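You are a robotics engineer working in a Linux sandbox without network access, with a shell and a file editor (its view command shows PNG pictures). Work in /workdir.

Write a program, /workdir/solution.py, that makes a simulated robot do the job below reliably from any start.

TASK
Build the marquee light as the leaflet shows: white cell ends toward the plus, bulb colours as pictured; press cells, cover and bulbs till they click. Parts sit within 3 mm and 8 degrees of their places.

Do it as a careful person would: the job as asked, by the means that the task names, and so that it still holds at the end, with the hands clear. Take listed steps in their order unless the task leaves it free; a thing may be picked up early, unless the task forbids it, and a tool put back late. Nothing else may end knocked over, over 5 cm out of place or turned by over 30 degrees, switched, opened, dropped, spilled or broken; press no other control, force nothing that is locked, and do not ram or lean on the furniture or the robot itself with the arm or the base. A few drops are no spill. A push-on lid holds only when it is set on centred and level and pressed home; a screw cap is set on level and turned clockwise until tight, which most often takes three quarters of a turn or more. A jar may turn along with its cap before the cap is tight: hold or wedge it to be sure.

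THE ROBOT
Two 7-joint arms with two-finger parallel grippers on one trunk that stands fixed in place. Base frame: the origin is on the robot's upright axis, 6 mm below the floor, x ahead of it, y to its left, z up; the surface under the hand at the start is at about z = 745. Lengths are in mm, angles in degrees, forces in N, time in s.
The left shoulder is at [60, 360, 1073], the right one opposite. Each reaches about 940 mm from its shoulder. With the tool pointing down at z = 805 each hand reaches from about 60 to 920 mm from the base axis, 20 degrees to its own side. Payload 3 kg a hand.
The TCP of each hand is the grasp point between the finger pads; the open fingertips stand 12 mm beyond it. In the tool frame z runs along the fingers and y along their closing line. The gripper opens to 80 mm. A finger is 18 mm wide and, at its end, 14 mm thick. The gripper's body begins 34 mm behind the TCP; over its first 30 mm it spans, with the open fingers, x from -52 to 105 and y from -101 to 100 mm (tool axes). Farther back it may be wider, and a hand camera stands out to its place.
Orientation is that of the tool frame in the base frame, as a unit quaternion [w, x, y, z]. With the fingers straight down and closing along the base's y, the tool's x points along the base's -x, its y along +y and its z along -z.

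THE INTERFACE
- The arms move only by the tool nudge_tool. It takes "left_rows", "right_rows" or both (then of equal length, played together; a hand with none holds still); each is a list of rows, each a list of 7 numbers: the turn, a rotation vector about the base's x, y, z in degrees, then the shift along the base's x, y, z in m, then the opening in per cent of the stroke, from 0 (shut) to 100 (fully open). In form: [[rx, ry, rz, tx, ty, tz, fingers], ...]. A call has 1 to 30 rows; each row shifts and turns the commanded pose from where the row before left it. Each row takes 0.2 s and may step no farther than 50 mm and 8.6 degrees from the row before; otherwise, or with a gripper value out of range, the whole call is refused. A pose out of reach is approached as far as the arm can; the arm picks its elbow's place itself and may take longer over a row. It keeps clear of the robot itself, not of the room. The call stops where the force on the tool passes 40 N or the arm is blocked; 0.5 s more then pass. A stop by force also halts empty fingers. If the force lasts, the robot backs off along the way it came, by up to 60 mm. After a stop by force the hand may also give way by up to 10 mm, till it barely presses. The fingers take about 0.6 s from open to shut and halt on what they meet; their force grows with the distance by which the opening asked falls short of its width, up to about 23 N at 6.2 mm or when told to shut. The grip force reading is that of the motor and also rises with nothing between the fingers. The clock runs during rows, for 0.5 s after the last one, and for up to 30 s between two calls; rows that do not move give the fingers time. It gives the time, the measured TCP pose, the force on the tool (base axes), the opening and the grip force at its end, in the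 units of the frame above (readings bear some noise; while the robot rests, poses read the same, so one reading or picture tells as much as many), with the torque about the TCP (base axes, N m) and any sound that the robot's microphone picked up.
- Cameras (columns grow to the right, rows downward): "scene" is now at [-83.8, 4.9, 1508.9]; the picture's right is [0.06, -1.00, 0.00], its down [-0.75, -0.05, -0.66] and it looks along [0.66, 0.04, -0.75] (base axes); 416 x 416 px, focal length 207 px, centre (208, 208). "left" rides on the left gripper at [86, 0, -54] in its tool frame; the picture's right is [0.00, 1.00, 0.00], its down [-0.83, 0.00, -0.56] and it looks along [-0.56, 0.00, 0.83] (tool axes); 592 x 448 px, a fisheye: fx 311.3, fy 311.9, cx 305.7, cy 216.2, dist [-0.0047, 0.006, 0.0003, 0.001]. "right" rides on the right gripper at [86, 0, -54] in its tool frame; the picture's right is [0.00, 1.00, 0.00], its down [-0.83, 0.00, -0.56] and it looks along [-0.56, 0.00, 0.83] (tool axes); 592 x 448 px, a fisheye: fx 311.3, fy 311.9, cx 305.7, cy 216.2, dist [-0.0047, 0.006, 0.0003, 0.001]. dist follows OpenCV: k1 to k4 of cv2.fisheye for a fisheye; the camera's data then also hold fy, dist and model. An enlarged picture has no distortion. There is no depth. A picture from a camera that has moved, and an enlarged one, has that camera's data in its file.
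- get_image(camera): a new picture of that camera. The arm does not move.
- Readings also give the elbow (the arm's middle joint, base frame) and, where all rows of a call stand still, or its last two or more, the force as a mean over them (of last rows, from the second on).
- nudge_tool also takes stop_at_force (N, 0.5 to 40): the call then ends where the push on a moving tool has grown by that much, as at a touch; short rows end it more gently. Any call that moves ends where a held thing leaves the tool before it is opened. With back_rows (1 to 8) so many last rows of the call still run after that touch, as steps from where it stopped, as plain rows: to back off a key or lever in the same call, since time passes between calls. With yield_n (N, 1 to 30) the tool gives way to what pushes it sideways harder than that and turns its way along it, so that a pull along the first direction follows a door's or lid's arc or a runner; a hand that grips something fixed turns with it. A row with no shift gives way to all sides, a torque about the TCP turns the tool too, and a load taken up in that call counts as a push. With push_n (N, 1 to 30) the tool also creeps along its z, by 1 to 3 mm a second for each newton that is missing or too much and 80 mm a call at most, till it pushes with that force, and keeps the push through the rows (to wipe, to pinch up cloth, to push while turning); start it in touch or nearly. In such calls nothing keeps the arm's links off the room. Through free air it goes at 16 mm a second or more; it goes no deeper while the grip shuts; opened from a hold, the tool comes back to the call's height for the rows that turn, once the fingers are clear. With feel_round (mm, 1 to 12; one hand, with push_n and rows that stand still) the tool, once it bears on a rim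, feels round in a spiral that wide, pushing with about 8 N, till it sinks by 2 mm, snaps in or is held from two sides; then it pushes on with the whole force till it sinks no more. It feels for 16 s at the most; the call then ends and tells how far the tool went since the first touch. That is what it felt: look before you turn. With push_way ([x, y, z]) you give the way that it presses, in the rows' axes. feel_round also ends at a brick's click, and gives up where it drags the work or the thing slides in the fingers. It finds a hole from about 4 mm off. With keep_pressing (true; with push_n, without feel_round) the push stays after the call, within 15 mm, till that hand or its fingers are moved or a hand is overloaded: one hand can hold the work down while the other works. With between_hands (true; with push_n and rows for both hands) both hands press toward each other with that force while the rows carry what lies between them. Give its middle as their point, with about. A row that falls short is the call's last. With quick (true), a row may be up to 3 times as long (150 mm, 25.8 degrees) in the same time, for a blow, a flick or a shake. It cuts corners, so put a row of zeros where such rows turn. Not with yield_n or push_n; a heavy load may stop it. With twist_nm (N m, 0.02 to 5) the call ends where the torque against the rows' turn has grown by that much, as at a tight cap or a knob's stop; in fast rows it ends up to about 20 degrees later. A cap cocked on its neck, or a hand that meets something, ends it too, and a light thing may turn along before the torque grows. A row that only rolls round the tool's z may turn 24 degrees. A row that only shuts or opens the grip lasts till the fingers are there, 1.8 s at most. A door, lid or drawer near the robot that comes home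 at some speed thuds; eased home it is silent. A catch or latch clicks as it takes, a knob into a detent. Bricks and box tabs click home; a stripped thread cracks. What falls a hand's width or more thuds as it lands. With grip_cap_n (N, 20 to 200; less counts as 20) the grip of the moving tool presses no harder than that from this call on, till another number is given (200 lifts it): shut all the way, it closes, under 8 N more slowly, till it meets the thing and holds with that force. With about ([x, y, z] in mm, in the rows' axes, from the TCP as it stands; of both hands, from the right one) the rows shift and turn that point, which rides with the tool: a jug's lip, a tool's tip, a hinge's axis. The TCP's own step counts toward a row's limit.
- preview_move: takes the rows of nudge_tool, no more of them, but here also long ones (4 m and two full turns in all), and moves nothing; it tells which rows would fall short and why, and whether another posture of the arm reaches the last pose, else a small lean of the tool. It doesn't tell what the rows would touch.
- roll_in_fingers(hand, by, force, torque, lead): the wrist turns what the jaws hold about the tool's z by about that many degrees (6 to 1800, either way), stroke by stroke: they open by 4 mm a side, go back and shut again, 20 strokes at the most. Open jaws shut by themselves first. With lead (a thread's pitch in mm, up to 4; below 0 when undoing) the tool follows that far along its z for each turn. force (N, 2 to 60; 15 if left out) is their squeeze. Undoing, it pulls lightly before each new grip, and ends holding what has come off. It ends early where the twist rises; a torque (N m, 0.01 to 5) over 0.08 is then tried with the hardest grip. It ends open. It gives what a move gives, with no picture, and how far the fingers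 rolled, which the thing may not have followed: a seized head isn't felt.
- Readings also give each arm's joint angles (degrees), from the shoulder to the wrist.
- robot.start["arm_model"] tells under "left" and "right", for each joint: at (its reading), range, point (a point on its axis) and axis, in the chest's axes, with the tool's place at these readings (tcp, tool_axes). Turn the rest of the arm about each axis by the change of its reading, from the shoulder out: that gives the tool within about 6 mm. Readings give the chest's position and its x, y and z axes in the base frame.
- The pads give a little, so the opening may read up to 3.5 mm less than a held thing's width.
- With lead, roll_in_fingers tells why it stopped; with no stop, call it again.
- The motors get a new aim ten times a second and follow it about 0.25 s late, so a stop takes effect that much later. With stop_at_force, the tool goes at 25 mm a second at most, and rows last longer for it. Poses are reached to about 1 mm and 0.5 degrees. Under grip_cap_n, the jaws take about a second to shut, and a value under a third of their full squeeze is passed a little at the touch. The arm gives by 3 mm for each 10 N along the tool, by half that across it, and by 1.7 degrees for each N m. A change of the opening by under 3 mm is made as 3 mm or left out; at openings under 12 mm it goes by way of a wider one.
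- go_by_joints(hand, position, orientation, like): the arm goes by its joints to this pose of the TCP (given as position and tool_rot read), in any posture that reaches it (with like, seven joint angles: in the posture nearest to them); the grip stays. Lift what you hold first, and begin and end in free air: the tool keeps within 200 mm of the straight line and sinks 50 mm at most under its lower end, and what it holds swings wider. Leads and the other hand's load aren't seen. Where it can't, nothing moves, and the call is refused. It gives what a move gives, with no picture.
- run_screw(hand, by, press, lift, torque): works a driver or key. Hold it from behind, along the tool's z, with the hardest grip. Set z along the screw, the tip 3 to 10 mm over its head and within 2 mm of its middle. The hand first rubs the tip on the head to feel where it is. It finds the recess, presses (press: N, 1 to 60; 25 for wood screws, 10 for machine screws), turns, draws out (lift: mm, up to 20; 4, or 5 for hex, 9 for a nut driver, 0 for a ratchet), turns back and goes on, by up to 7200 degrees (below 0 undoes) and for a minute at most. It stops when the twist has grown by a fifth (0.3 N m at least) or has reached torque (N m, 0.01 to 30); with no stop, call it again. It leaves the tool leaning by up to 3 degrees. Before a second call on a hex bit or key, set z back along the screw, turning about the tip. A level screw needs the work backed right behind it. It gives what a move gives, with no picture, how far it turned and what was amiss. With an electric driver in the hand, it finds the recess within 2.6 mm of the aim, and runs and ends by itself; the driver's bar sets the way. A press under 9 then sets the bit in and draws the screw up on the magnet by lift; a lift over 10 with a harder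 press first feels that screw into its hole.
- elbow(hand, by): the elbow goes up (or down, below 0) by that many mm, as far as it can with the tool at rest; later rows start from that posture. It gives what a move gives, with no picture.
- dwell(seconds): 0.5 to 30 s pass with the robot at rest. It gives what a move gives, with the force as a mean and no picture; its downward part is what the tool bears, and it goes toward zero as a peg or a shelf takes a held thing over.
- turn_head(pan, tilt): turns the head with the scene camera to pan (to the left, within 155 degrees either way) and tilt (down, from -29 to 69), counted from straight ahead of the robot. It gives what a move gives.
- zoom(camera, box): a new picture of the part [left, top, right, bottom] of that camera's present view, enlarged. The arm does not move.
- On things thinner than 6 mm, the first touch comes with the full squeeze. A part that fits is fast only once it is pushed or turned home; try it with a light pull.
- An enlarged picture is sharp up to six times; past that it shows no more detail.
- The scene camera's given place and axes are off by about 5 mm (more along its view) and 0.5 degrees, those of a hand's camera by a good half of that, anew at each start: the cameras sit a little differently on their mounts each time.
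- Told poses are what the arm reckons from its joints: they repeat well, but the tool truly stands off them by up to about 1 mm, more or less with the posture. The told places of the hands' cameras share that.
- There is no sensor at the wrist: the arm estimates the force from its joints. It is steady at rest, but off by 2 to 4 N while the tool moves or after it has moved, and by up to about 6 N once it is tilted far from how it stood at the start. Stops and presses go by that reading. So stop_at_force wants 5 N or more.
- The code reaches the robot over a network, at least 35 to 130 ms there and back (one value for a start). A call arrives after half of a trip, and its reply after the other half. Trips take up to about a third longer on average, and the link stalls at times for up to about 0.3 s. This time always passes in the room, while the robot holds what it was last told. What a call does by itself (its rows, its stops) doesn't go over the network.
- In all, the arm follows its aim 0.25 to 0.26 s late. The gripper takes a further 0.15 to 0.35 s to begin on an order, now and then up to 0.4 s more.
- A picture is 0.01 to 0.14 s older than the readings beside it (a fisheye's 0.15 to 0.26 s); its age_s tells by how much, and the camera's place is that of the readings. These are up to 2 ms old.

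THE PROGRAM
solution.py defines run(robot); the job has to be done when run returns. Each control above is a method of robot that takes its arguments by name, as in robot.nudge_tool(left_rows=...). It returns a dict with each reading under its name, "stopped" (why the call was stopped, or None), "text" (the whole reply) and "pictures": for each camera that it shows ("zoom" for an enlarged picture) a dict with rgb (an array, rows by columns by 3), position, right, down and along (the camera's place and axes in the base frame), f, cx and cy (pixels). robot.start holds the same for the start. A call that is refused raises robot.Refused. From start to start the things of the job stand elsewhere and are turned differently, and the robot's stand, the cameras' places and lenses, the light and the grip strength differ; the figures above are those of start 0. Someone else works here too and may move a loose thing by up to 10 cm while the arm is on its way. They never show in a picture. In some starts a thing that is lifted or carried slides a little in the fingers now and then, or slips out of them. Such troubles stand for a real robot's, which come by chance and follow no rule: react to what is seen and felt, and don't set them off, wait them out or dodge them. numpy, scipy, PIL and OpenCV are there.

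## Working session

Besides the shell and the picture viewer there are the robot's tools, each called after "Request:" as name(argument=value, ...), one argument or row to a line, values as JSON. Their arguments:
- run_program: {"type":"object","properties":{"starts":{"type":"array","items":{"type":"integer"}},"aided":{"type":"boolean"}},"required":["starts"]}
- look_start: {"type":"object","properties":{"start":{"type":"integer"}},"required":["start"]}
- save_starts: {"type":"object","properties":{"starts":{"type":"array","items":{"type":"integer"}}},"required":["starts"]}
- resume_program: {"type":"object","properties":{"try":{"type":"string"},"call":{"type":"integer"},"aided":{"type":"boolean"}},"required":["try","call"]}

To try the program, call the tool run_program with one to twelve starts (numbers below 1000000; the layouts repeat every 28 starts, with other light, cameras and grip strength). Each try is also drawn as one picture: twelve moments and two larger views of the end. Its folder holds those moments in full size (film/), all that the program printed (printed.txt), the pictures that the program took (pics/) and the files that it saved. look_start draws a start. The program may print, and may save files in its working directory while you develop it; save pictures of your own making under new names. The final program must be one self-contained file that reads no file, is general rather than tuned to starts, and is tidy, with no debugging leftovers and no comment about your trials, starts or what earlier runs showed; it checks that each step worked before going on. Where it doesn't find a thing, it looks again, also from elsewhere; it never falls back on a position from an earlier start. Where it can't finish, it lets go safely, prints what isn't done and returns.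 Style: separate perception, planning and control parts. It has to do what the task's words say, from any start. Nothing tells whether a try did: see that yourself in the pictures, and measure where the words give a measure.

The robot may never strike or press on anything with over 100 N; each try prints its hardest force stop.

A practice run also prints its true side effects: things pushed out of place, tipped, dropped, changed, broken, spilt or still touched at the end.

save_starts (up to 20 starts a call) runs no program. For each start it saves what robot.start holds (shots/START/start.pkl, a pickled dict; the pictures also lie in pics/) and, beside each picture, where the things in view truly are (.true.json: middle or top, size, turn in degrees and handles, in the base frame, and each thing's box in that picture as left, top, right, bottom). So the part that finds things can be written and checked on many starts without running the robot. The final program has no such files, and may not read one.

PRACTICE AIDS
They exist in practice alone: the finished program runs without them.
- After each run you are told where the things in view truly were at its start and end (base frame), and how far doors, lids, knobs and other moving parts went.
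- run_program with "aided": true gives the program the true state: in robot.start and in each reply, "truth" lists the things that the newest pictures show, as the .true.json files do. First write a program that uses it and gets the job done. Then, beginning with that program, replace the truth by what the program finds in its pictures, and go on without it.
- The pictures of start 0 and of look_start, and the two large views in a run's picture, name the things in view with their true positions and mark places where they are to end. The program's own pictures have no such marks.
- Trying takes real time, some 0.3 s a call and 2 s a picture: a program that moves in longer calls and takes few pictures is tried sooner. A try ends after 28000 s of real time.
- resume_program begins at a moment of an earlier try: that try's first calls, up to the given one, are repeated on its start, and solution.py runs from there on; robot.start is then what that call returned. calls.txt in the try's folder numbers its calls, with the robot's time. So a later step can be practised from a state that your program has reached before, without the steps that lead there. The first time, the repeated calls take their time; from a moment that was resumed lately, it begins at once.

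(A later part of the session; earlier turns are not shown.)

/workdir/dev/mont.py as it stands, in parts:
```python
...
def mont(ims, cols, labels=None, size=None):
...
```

View /workdir/v/a.png

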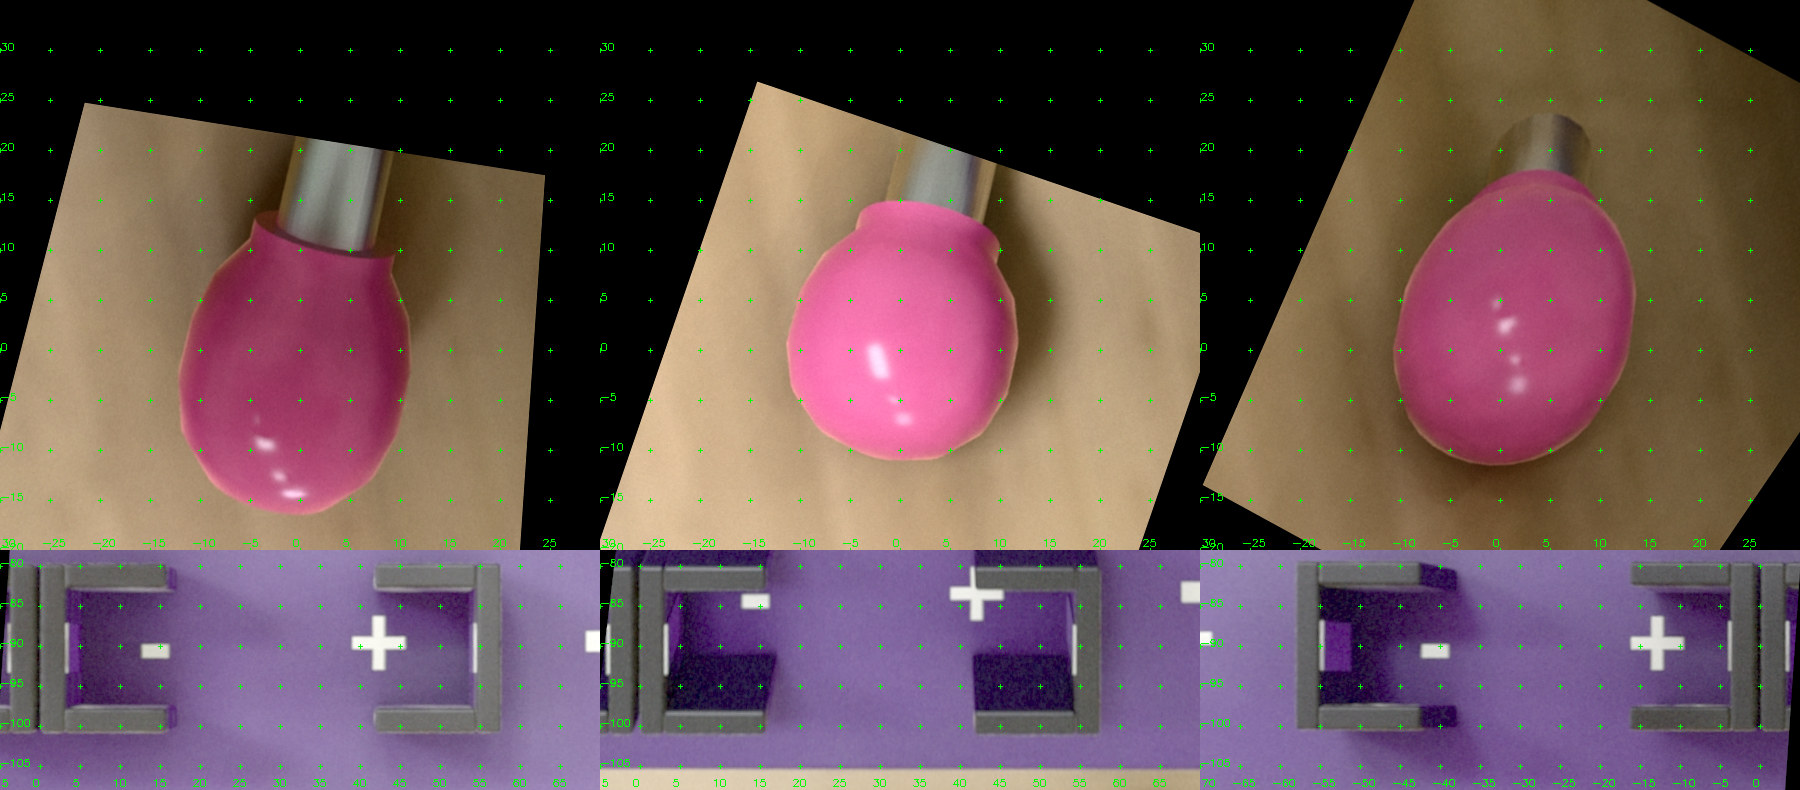

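```bash
cd /workdir && ls -la . dev runs v | head -150 && cat dev/base0.py && cat dev/e5.py && cat dev/truth.py && cat dev/mont.py
```

```text
.:
total 40
drwxr-xr-x  8 agent agent 4096 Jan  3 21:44 .
drwxr-xr-x 22 root  root  4096 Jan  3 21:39 ..
drwxr-xr-x  2 agent agent 4096 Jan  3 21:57 dev
drwxr-xr-x  2 agent agent 4096 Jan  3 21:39 pics
drwxr-xr-x 16 agent agent 4096 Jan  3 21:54 runs
drwxr-xr-x 30 agent agent 4096 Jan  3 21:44 shots
-rw-r--r--  1 agent agent 5121 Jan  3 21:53 solution.py
drwxr-xr-x  3 agent agent 4096 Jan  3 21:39 start0
drwxr-xr-x  2 agent agent 4096 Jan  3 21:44 v

dev:
total 46292
drwxr-xr-x 2 agent agent     4096 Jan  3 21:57 .
drwxr-xr-x 8 agent agent     4096 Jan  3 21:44 ..
-rw-r--r-- 1 agent agent     1279 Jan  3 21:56 ba.pkl
-rw-r--r-- 1 agent agent     4010 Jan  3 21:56 ba.py
-rw-r--r-- 1 agent agent     2531 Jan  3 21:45 base0.py
-rw-r--r-- 1 agent agent     1566 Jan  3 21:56 col.py
-rw-r--r-- 1 agent agent 47340233 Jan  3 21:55 data27.pkl
-rw-r--r-- 1 agent agent     1290 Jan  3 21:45 e1.py
-rw-r--r-- 1 agent agent     2269 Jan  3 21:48 e2.py
-rw-r--r-- 1 agent agent      179 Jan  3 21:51 e3.py
-rw-r--r-- 1 agent agent      634 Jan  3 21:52 e4.py
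-rw-r--r-- 1 agent agent     2590 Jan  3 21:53 e5.py
-rw-r--r-- 1 agent agent     3464 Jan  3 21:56 meas.py
-rw-r--r-- 1 agent agent     2315 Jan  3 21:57 meas2.py
-rw-r--r-- 1 agent agent      743 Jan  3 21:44 mont.py
-rw-r--r-- 1 agent agent      266 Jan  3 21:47 truth.py

runs:
total 64
drwxr-xr-x 16 agent agent 4096 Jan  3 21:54 .
drwxr-xr-x  8 agent agent 4096 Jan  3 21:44 ..
drwxr-xr-x  4 agent agent 4096 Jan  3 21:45 003_start0
drwxr-xr-x  4 agent agent 4096 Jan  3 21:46 004_start0
drwxr-xr-x  4 agent agent 4096 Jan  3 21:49 005_start0
drwxr-xr-x  4 agent agent 4096 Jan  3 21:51 006_start25
drwxr-xr-x  4 agent agent 4096 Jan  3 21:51 006_start4
drwxr-xr-x  4 agent agent 4096 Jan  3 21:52 007_start14
drwxr-xr-x  4 agent agent 4096 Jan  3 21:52 007_start2
drwxr-xr-x  4 agent agent 4096 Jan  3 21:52 007_start22
drwxr-xr-x  4 agent agent 4096 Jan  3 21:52 007_start24
drwxr-xr-x  4 agent agent 4096 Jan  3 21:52 007_start26
drwxr-xr-x  4 agent agent 4096 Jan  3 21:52 007_start27
drwxr-xr-x  4 agent agent 4096 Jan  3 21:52 007_start4
drwxr-xr-x  4 agent agent 4096 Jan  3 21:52 007_start7
drwxr-xr-x  4 agent agent 4096 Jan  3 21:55 008_start27

v:
total 4296
drwxr-xr-x 2 agent agent    4096 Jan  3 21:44 .
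drwxr-xr-x 8 agent agent    4096 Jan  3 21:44 ..
-rw-r--r-- 1 agent agent 1445735 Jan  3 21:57 a.png
-rw-r--r-- 1 agent agent 2945011 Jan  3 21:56 b.png
import numpy as np, cv2, json, time
from scipy.spatial.transform import Rotation as Rot
np.set_printoptions(precision=2,suppress=True,linewidth=160)
DOWN=np.diag([-1.,1,-1])
def rz(a): return Rot.from_euler('z',a,degrees=True).as_matrix()
def ry(a): return Rot.from_euler('y',a,degrees=True).as_matrix()
def rx(a): return Rot.from_euler('x',a,degrees=True).as_matrix()
class B:
    def __init__(s,robot):
        s.r=robot; s.s=robot.start; s.g={h:(100 if s.s[h+'_gripper_force']<5 else 0) for h in('left','right')}; s.n=0
        for h in s.g:
            if s.g[h]: s.g[h]=min(100,s.s[h+'_grip_width']/0.8)
    def pose(s,h):
        q=s.s[h+'_tool_rot']; return np.array(s.s[h+'_position']),Rot.from_quat([q[1],q[2],q[3],q[0]]).as_matrix()
    def nudge(s,h,rows,**k):
        s.s=s.r.nudge_tool(**{h+'_rows':[[float(x) for x in r] for r in rows]},**k); s.n+=1
        if s.s['stopped']: print('  STOP',s.s['stopped'])
        return s.s
    def move(s,h,p=None,R=None,g=None,step=45,deg=8,**k):
        p0,R0=s.pose(h)
        if g is not None: s.g[h]=g/0.8
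        d=np.zeros(3) if p is None else np.array(p)-p0
        w=np.zeros(3) if R is None else Rot.from_matrix(R@R0.T).as_rotvec(degrees=True)
        n=int(max(1,np.ceil(np.linalg.norm(d)/step),np.ceil(np.linalg.norm(w)/deg)))
        rows=[[*(w/n),*(d/n/1000),s.g[h]]]*n
        for i in range(0,n,30):
            s.nudge(h,rows[i:i+30],**k)
            if s.s['stopped']: break
        return s.s
    def rel(s,h,d,step=45,**k):
        d=np.array(d,float); n=int(max(1,np.ceil(np.linalg.norm(d)/step)))
        return s.nudge(h,[[0,0,0,*(d/n/1000),s.g[h]]]*n,**k)
    def grip(s,h,g,n=1,**k):
        s.g[h]=g/0.8; return s.nudge(h,[[0,0,0,0,0,0,s.g[h]]]*n,**k)
    def show(s,h,tag=''):
        p,R=s.pose(h)
        ex={k:v for k,v in s.s.items() if not k.startswith(('left','right','chest','head')) and k not in('text','truth','pictures','arm_model','t','stopped')}
        print(s.n,tag,'t',s.s['t'],h,p,'z',R[:,2],'F',s.s[h+'_force'],'w',s.s[h+'_grip_width'],s.s[h+'_gripper_force'],ex)
    def img(s,c):
        s.n+=1; r=s.r.get_image(camera=c); s.truth=r.get('truth'); return r['pictures'][c]
    def zoom(s,c,box):
        s.n+=1; r=s.r.zoom(camera=c,box=[int(b) for b in box]); s.truth=r.get('truth'); return r['pictures']['zoom']
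CAMP=np.array([86.,0,-54]); CAMR=np.array([[0,1,0],[-.826,0,-.5637],[-.5637,0,.826]]).T
def view_pose(target,dist,yaw=0,pitch=0):
    R=rz(yaw)@ry(pitch)@DOWN
    c=np.array(target)-dist*(R@CAMR[:,2])
    return c-R@CAMP,R
import pickle,sys
def run(robot):
    sys.stdout=open('log.txt','w')
    b=B(robot); h='left'; data=[]
    T={t['name']:t for t in b.s['truth']}
    b.move('right',[450,-500,1000],DOWN)
    p,R=b.pose(h); cur=[p,0.,0.]; 
    def go(p,yaw,pitch):
        p0,y0,t0=cur
        n=int(np.ceil(max(np.linalg.norm(p-p0)/40,np.hypot(yaw-y0,pitch-t0)/8,1)))
        hi=max(0,860-min(p0[2],p[2])) if n>2 else 0
        P=[(p0,y0,t0)]+[(p0+(p-p0)*s+[0,0,min(hi,45)],y0+(yaw-y0)*s,t0+(pitch-t0)*s) for s in np.linspace(0,1,n+1)]+[(p,yaw,pitch)]*2
        rows=[[*Rot.from_matrix(rz(b_[1])@ry(b_[2])@(rz(a[1])@ry(a[2])).T).as_rotvec(degrees=True),*((b_[0]-a[0])/1000),b.g[h]] for a,b_ in zip(P,P[1:])]
        for i in range(0,len(rows),30): b.nudge(h,rows[i:i+30])
        cur[:]=[p,yaw,pitch]; q,Q=b.pose(h)
        print('err',q-p,Rot.from_matrix(Q@(rz(yaw)@ry(pitch)@DOWN).T).as_rotvec(degrees=True),b.s['left_joint angles'],p,yaw,pitch)
    def shot(tag,t,d,yaw,pitch,box,dv=0):
        go(view_pose(t,d,yaw,pitch)[0],yaw,pitch)
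        c=b.zoom(h,[306-box/2,216+dv-box/2,306+box/2,216+dv+box/2]); data.append(dict(tag=tag,pic=c,pose=b.pose(h),w=b.s['left_grip_width'],j=b.s['left_joint angles']))
    bd=np.array(T['marquee board']['centre'])+[0,0,5]; RB=rz(T['marquee board']['yaw'])
    shot('all',bd,330,0,34,320)
    for g in (80,60,40,20):
        b.grip(h,g); b.grip(h,g); c=b.zoom(h,[136,215,476,445]); data.append(dict(tag='fing',pic=c,pose=b.pose(h),w=b.s['left_grip_width']))
    b.grip(h,80)
    k=0
    for yaw in (80,0,-90,-170):
        for pitch in ((0,34) if yaw!=-170 else (-15,10)):
            for off in ([(-50,30),(50,0)] if k%2 else [(50,50),(-20,-40)]):
                shot('board',bd+RB@[*off,0],210,yaw,pitch,260,-20)
            k+=1
    for off,yaw,pitch in (((-40,-92),-80,10),((40,-92),-80,34),((0,-92),0,34),((40,-92),15,0),((-40,-92),15,34),((-30,-92),60,0)):
        shot('clip',bd+RB@[*off,0],175,yaw,pitch,150)
    for n in ('five','one'):
        c=np.array(T['gold numeral '+n]['centre'])
        for yaw,pitch in ((30,34),(100,10),(-50,10)): shot(n,c,250,yaw,pitch,250,-10)
    c=np.array(T['light cell']['centre'])
    for yaw,pitch in ((-20,34),(60,0),(-100,0)): shot('cradle',c+[15,-25,0],190,yaw,pitch,180)
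    for yaw,pitch in ((-100,10),(-20,34),(60,0)): shot('cover',[415,70,765],200,yaw,pitch,220)
    for yaw,pitch in ((60,5),(-20,30),(-100,0)): shot('rack',[670,110,765],270,yaw,pitch,260)
    for yaw,pitch in ((-100,0),(-20,34),(60,0)): shot('bulb',[406,288,760],150,yaw,pitch,100)
    pickle.dump(data,open('data.pkl','wb')); sys.stdout.flush()
import json,pickle,numpy as np
def things(s):
    th={}
    for c in ['left','right','scene']:
        for t in json.load(open(f'/workdir/shots/{s%28}/pics/000_{c}.true.json'))['things']:
            th[(t['name'],tuple(t['centre']))]=t
    return list(th.values())
import sys, cv2, numpy as np
def mont(ims, cols, labels=None, size=None):
    if size: ims=[cv2.resize(i,size,interpolation=cv2.INTER_AREA) for i in ims]
    h=max(i.shape[0] for i in ims); w=max(i.shape[1] for i in ims)
    rows=(len(ims)+cols-1)//cols
    out=np.zeros((rows*h,cols*w,3),np.uint8)
    for k,i in enumerate(ims):
        if i.ndim==2: i=np.dstack([i]*3)
        i=np.ascontiguousarray(i).copy()
        if labels: cv2.putText(i,str(labels[k]),(4,16),0,0.5,(0,0,255),1)
        out[k//cols*h:k//cols*h+i.shape[0],k%cols*w:k%cols*w+i.shape[1]]=i
    return out
if __name__=='__main__':
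    out=sys.argv[1]; cols=int(sys.argv[2]); fs=sys.argv[3:]
    cv2.imwrite(out,mont([cv2.imread(f) for f in fs],cols,[f[-22:] for f in fs]))
```

```bash
cd /workdir && cat dev/meas.py dev/ba.py | head -220; cat shots/27/*.true.json shots/27/pics/*scene*.true.json 2>/dev/null | head -80
```

```text
from ba import *
from mont import mont
x=pickle.load(open('ba.pkl','rb')); HE=x[:6]; B=np.array([552,334,750.])+x[6:9]; RB=rz(x[9]); ZT=B[2]
def ortho(i,O,R,z,x0,x1,y0,y1,s=5):
    X,Y=np.meshgrid(np.arange(x0,x1,1/s),np.arange(y1,y0,-1/s)); P=np.c_[X.ravel(),Y.ravel(),np.full(X.size,z)]@R.T+O
    uv=proj(cam(D[i],HE),P).reshape(*X.shape,2).astype(np.float32)
    return cv2.remap(D[i]['pic']['rgb'],uv[...,0],uv[...,1],cv2.INTER_LINEAR)
def grid(im,x0,x1,y0,y1,s,step=10):
    im=np.ascontiguousarray(im[...,::-1])
    for X in range(int(np.ceil(x0/step))*step,x1,step):
        cv2.putText(im,str(X),(int((X-x0)*s)-8,im.shape[0]-4),0,.35,(0,255,0))
        for Y in range(int(np.ceil(y0/step))*step,y1,step):
            cv2.drawMarker(im,(int((X-x0)*s),int((y1-Y)*s)),(0,255,0),0,5); cv2.putText(im,str(Y),(0,int((y1-Y)*s)),0,.35,(0,255,0))
    return im
def tri(*obs):
    A=np.zeros((3,3)); b=np.zeros(3)
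    for i,u,v in obs:
        C=cam(D[i],HE); r=back(C,[u,v],0)[0]-C[0]; r/=np.linalg.norm(r); M=np.eye(3)-np.outer(r,r); A+=M; b+=M@C[0]
    return np.linalg.solve(A,b)
def ab(im):
    im=im.astype(float)+8; return np.log(im[...,0]/im[...,1]),np.log(im[...,2]/im[...,1])
if __name__=='__main__':
    print('clip corner',(tri((22,209,176),(24,428,238))-B)@RB,(tri((22,351,166),(24,420,355))-B)@RB,(tri((22,358,271),(24,314,353))-B)@RB)
    print('cradle',*[tri(*o)-[0,0,ZT] for o in (((33,121,268),(34,285,78)),((33,324,540),(34,58,306)),((33,202,238),(34,331,184)),((33,377,481),(34,133,369)),((33,347,132),(34,460,295)),((33,522,373),(34,258,452)),((33,255,311),(34,265,245)),((33,323,407),(34,189,317)))])
    SO=np.array([(-72,86),(-72,43),(-72,-1),(-72,-44),(14,86),(51,86),(88,86),(15,34),(62.2,36.9),(85,-2.6),(59.5,-40.4),(13.2,-33.0)])
    ims=[]
    for name,V,px,S in (('five',(27,28,29),[(154,432),(141,336),(128,239),(289,412),(266,290),(361,217),(468,270),(464,394)],SO[4:]),('one',(31,30,32),[(446,387),(342,372),(231,356),(122,341)],SO[:4])):
        W=back(cam(D[V[0]],HE),np.array(px,float),ZT+12)[:,:2]
        a,b_=W-W.mean(0),S-S.mean(0); ang=np.degrees(np.arctan2((b_[:,0]*a[:,1]-b_[:,1]*a[:,0]).sum(),(a*b_).sum())); R=rz(ang); O=np.r_[W.mean(0)-R[:2,:2]@S.mean(0),ZT]
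        print(name,ang,O,np.abs((W-O[:2])@R[:2,:2]-S).max())
        box=(-15,115,-70,110) if name=='five' else (-125,-45,-70,110)
        os_=[ortho(i,O,R,12,*box) for i in V]; m=np.min([cv2.GaussianBlur(-ab(o)[1],(0,0),1) for o in os_],0)>.85
        cs,_=cv2.findContours(m.astype(np.uint8),cv2.RETR_EXTERNAL,cv2.CHAIN_APPROX_NONE); c=max(cs,key=cv2.contourArea); c=cv2.approxPolyDP(c,1.5,True)[:,0]
        print([(round(float(box[0]+u/5),1),round(float(box[3]-v/5),1)) for u,v in c])
        im=np.mean(os_,0).astype(np.uint8)
        for s in S[:4]:
            a=np.arange(24)*np.pi/12; n=np.c_[np.cos(a),np.sin(a)]; uv=np.array([s[0]-box[0],box[3]-s[1]])*5+n*8.5*5
            e,g,ok=edges(-im[...,0].astype(float),uv,n,6); print('hole',np.linalg.lstsq(np.c_[n,np.ones(24)],8.5+e/5,rcond=None)[0],end='')
        cv2.polylines(im,[c],True,(255,0,0)); ims.append(grid(im,*box,5))
    top=np.hstack(ims)
    H=14.5
    cl=[grid((255*(ortho(i,B,RB,16+H,*bx,10)/255.)**.5).astype(np.uint8),*bx,10,5) for i,bx in ((22,(-5,65,-108,-78)),(24,(-5,65,-108,-78)),(21,(-65,5,-108,-78)))]
    cv2.imwrite('../v/a.png',np.hstack([top,np.vstack(cl)]))
    cv2.imwrite('../v/b.png',mont([D[i]['pic']['rgb'][...,::-1] for i in (1,4,37,38,39,41)],3,(1,4,37,38,39,41)))
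import pickle,cv2,numpy as np
from scipy.spatial.transform import Rotation as Rot
from scipy.optimize import least_squares
from scipy.ndimage import map_coordinates
np.set_printoptions(precision=2,suppress=True,linewidth=160)
D=pickle.load(open('data27.pkl','rb'))
def rz(a): return Rot.from_euler('z',a,degrees=True).as_matrix()
def rv(w): return Rot.from_rotvec(w,degrees=True).as_matrix()
def cam(d,he=np.zeros(6),own=np.zeros(6)):
    c=d['pic']; A=np.array([c['right'],c['down'],c['along']]).T; R=d['pose'][1]
    return c['position']+R@he[:3]+own[:3], rv(own[3:])@R@rv(he[3:])@R.T@A, c['f'],c['cx']-.5,c['cy']-.5
def proj(C,P):
    d=(P-C[0])@C[1]; return np.c_[C[3]+C[2]*d[:,0]/d[:,2],C[4]+C[2]*d[:,1]/d[:,2]]
def back(C,uv,z):
    uv=np.atleast_2d(uv); r=np.c_[(uv[:,0]-C[3])/C[2],(uv[:,1]-C[4])/C[2],np.ones(len(uv))]@C[1].T
    return C[0]+r*((z-C[0][2])/r[:,2])[:,None]
def edges(ch,uv,n,rng):
    s=np.arange(-rng,rng+.01,.25); pts=uv[:,None]+s[None,:,None]*n[:,None]
    pr=map_coordinates(ch,[pts[...,1],pts[...,0]],order=3,mode='nearest'); g=pr[:,:-4]-pr[:,4:]; k=g.argmax(1)
    return s[k+2],g.max(1),(k>0)&(k<g.shape[1]-1)
if __name__=='__main__':
    px=[(168,202),(182,262),(197,323),(212,382),(287,173),(339,160),(390,146),(306,244),(371,224),(416,271),(393,332),(327,338)]
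    B0=np.array([552,334,750.]); sock=((back(cam(D[0]),np.array(px,float),780)-B0)@rz(104))[:,:2]
    V=[0]+list(range(5,21)); nv=len(V)
    x=np.r_[np.zeros(6),0,0,0,104,sock.ravel(),7.5,5.2,126,114,16,np.zeros(6*nv)]
    def model(x,kind,i,a,z):
        S=x[10:34].reshape(12,2); ro,ri,hx,hy,th=x[34:39]; n=np.c_[np.cos(a),np.sin(a),0*a]
        if kind<2: P=np.c_[S[i],z]+n*(ro,ri)[kind]; n=n*(1,-1)[kind]
        else: P=n*[hx,hy,0]+np.c_[-n[:,1]*i,n[:,0]*i,z*th]
        return P@rz(x[9]).T+B0+x[6:9],n@rz(x[9]).T
    for it,rng in enumerate((10,6,3,2,2)):
        obs=[]
        for k,vi in enumerate(V):
            d=D[vi]; C=cam(d,x[:6],x[39+6*k:45+6*k]); im=d['pic']['rgb'].astype(float); cb=(C[0]-B0-x[6:9])@rz(x[9])
            for kind in range(3):
                if kind<2:
                    i,a=[q.ravel() for q in np.meshgrid(np.arange(12),np.arange(24)*np.pi/12)]
                    w=cb-np.c_[x[10:34].reshape(12,2)[i],30+0*a]; fac=(w[:,0]*np.cos(a)+w[:,1]*np.sin(a))
                    z=np.where((fac>7.5)&(kind==0),x[38],30.)
                    keep=np.ones(len(a),bool) if kind==0 else fac>5
                    if kind==1 and it<2: continue
                    i,a,z=i[keep],a[keep],z[keep]; ch=im[...,1]
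                else:
                    i,a=[q.ravel() for q in np.meshgrid(np.linspace(-90,90,40),np.arange(4)*np.pi/2)]
                    z=((cb[0]*np.cos(a)+cb[1]*np.sin(a))<np.abs(126*np.cos(a))+np.abs(114*np.sin(a)))*1.; ch=im[...,2]-im[...,1]-.5*im[...,0]
                    i,a,z=i[z>0],a[z>0],z[z>0]
                    if not len(i): continue
                P,N=model(x,kind,i,a,z); uv=proj(C,P); t=proj(C,P+.1*np.cross([0,0,1],N))-uv; n=np.c_[t[:,1],-t[:,0]]; n/=np.linalg.norm(n,axis=1)[:,None]
                n*=np.sign(((proj(C,P+.1*N)-uv)*n).sum(1))[:,None]
                s,g,ok=edges(ch,uv,n,rng); ok&=(g>15)&(uv.min(1)>8)&(uv.max(1)<584)&~((uv[:,1]>C[4]+.24*C[2])&(abs(uv[:,0]-C[3])>.3*C[2]))
                obs.append((k,kind,i[ok],a[ok],z[ok],(uv+s[:,None]*n)[ok],n[ok]))
        def res(x):
            Cs=[cam(D[vi],x[:6],x[39+6*k:45+6*k]) for k,vi in enumerate(V)]
            r=[((proj(Cs[k],model(x,kind,i,a,z)[0])-uv)*n).sum(1)/1.5 for k,kind,i,a,z,uv,n in obs]
            r=np.concatenate(r); sc=rng/8; r=np.sign(r)*sc*np.sqrt(np.log1p((r/sc)**2))
            return np.r_[r,(x[39:].reshape(-1,6)/[.4,.4,.4,.06,.06,.06]).ravel(),(x[34:39]-[7.5,5.2,126,114,16])/[1,1,.1,.1,1]]
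        o=least_squares(res,x,max_nfev=8); x=o.x; print(it,len(o.fun),o.fun[:-6*nv-5].std()*1.5,x[:10],x[34:39])
    print(x[10:34].reshape(12,2).tolist().__repr__()[:0],x[10:34].reshape(12,2)); print(x[39:].reshape(-1,6).std(0))
    pickle.dump(x,open('ba.pkl','wb'))
{"time_s": 0.0, "things": [{"name": "marquee board", "centre": [552.0, 334.0, 765.0], "size": [252.0, 228.0, 30.0], "yaw": 104.0, "tilt": 0, "foot_top_z": [750.0, 780.0], "box": [168, 208, 220, 243]}, {"name": "gold numeral one", "centre": [444.0, 792.0, 756.0], "size": [58.0, 166.0, 12.0], "yaw": 91.0, "tilt": 0, "foot_top_z": [750.0, 762.0], "box": [98, 206, 123, 228]}, {"name": "gold numeral five", "centre": [625.0, 662.0, 756.0], "size": [112.0, 165.0, 12.0], "yaw": -142.0, "tilt": 0, "foot_top_z": [750.0, 762.0], "box": [136, 194, 165, 210]}, {"name": "pink globe bulb", "centre": [533.0, 40.0, 759.0], "size": [22.0, 22.0, 35.0], "yaw": -150.0, "tilt": 74, "foot_top_z": [744.0, 775.0]}, {"name": "yellow globe bulb", "centre": [729.0, 358.0, 759.0], "size": [22.0, 22.0, 35.0], "yaw": -66.0, "tilt": 74, "foot_top_z": [742.0, 776.0]}, {"name": "teal globe bulb", "centre": [823.0, 37.0, 759.0], "size": [22.0, 22.0, 35.0], "yaw": -26.0, "tilt": 74, "foot_top_z": [744.0, 775.0]}, {"name": "pink globe bulb", "centre": [608.0, 9.0, 759.0], "size": [22.0, 22.0, 35.0], "yaw": -80.0, "tilt": 74, "foot_top_z": [742.0, 776.0]}, {"name": "yellow globe bulb", "centre": [488.0, -44.0, 759.0], "size": [22.0, 22.0, 35.0], "yaw": -52.0, "tilt": 74, "foot_top_z": [742.0, 776.0]}, {"name": "teal globe bulb", "centre": [528.0, -20.0, 759.0], "size": [22.0, 22.0, 35.0], "yaw": 133.0, "tilt": 74, "foot_top_z": [742.0, 776.0]}, {"name": "pink globe bulb", "centre": [406.0, 288.0, 759.0], "size": [22.0, 22.0, 35.0], "yaw": 77.0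, "tilt": 74, "foot_top_z": [744.0, 775.0]}, {"name": "yellow globe bulb", "centre": [709.0, -41.0, 759.0], "size": [22.0, 22.0, 35.0], "yaw": -69.0, "tilt": 74, "foot_top_z": [744.0, 775.0]}, {"name": "teal globe bulb", "centre": [735.0, 269.0, 759.0], "size": [22.0, 22.0, 35.0], "yaw": 47.0, "tilt": 74, "foot_top_z": [742.0, 776.0]}, {"name": "pink globe bulb", "centre": [784.0, 299.0, 759.0], "size": [22.0, 22.0, 35.0], "yaw": -54.0, "tilt": 74, "foot_top_z": [742.0, 776.0]}, {"name": "yellow globe bulb", "centre": [678.0, 441.0, 759.0], "size": [22.0, 22.0, 35.0], "yaw": -148.0, "tilt": 74, "foot_top_z": [744.0, 775.0]}, {"name": "teal globe bulb", "centre": [757.0, 424.0, 759.0], "size": [22.0, 22.0, 35.0], "yaw": -35.0, "tilt": 74, "foot_top_z": [744.0, 775.0]}, {"name": "light cell", "centre": [510.0, 156.0, 761.0], "size": [50.0, 14.0, 14.0], "yaw": 24.0, "tilt": 0, "foot_top_z": [754.0, 768.0]}]}
```

Request:
look_start(
  start=27,
)

```text
t: 0.0
left_position: [400.5, 347.9, 1092.5]
left_tool_rot: [0.0, 0.001, 1.0, 0.0]
left_force: [0.0, 0.0, 0.0]
left_moment: [0.0, 0.0, 0.0]
left_grip_width: 80.0
left_gripper_force: 0.1
left_joint angles: [2.1, -38.7, -0.1, 151.4, -0.1, 67.4, 2.0]
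left_elbow: [-73.1, 364.8, 1370.9]
right_position: [549.5, -96.1, 1004.6]
right_tool_rot: [0.0, 0.001, 1.0, 0.0]
right_force: [0.0, 0.0, 0.0]
right_moment: [0.0, 0.0, 0.0]
right_grip_width: 80.0
right_gripper_force: 0.1
right_joint angles: [23.2, 5.7, 5.2, 121.8, -0.6, 52.6, 28.8]
right_elbow: [161.0, -309.0, 1379.0]
chest position: [0.0, 0.1, 1073.0]
chest axes: [[1.0, -0.0004, 0.0], [0.0004, 1.0, 0.0], [0.0, 0.0, 1.0]]
head pan, tilt: [20.1, 42.3]
pictures: runs/009_start27/pics/000_scene.png, runs/009_start27/pics/000_right.png, runs/009_start27/pics/000_left.png
```

```bash
cd /workdir && python3 - <<'E'
import sys; sys.path.insert(0,'dev')
from mont import mont
import cv2,pickle
ims=[cv2.imread(f'shots/{s}/pics/000_scene.png')[110:310,20:400] for s in range(28)]
cv2.imwrite('v/a.png',mont(ims,4,list(range(28))))
D=pickle.load(open('dev/data27.pkl','rb'))
I=(0,22,28,31,33,34,36,39,42,43,44,1)
cv2.imwrite('v/b.png',mont([D[i]['pic']['rgb'][...,::-1] for i in I],4,I,(400,400)))
E
```

```text
(no output)
```

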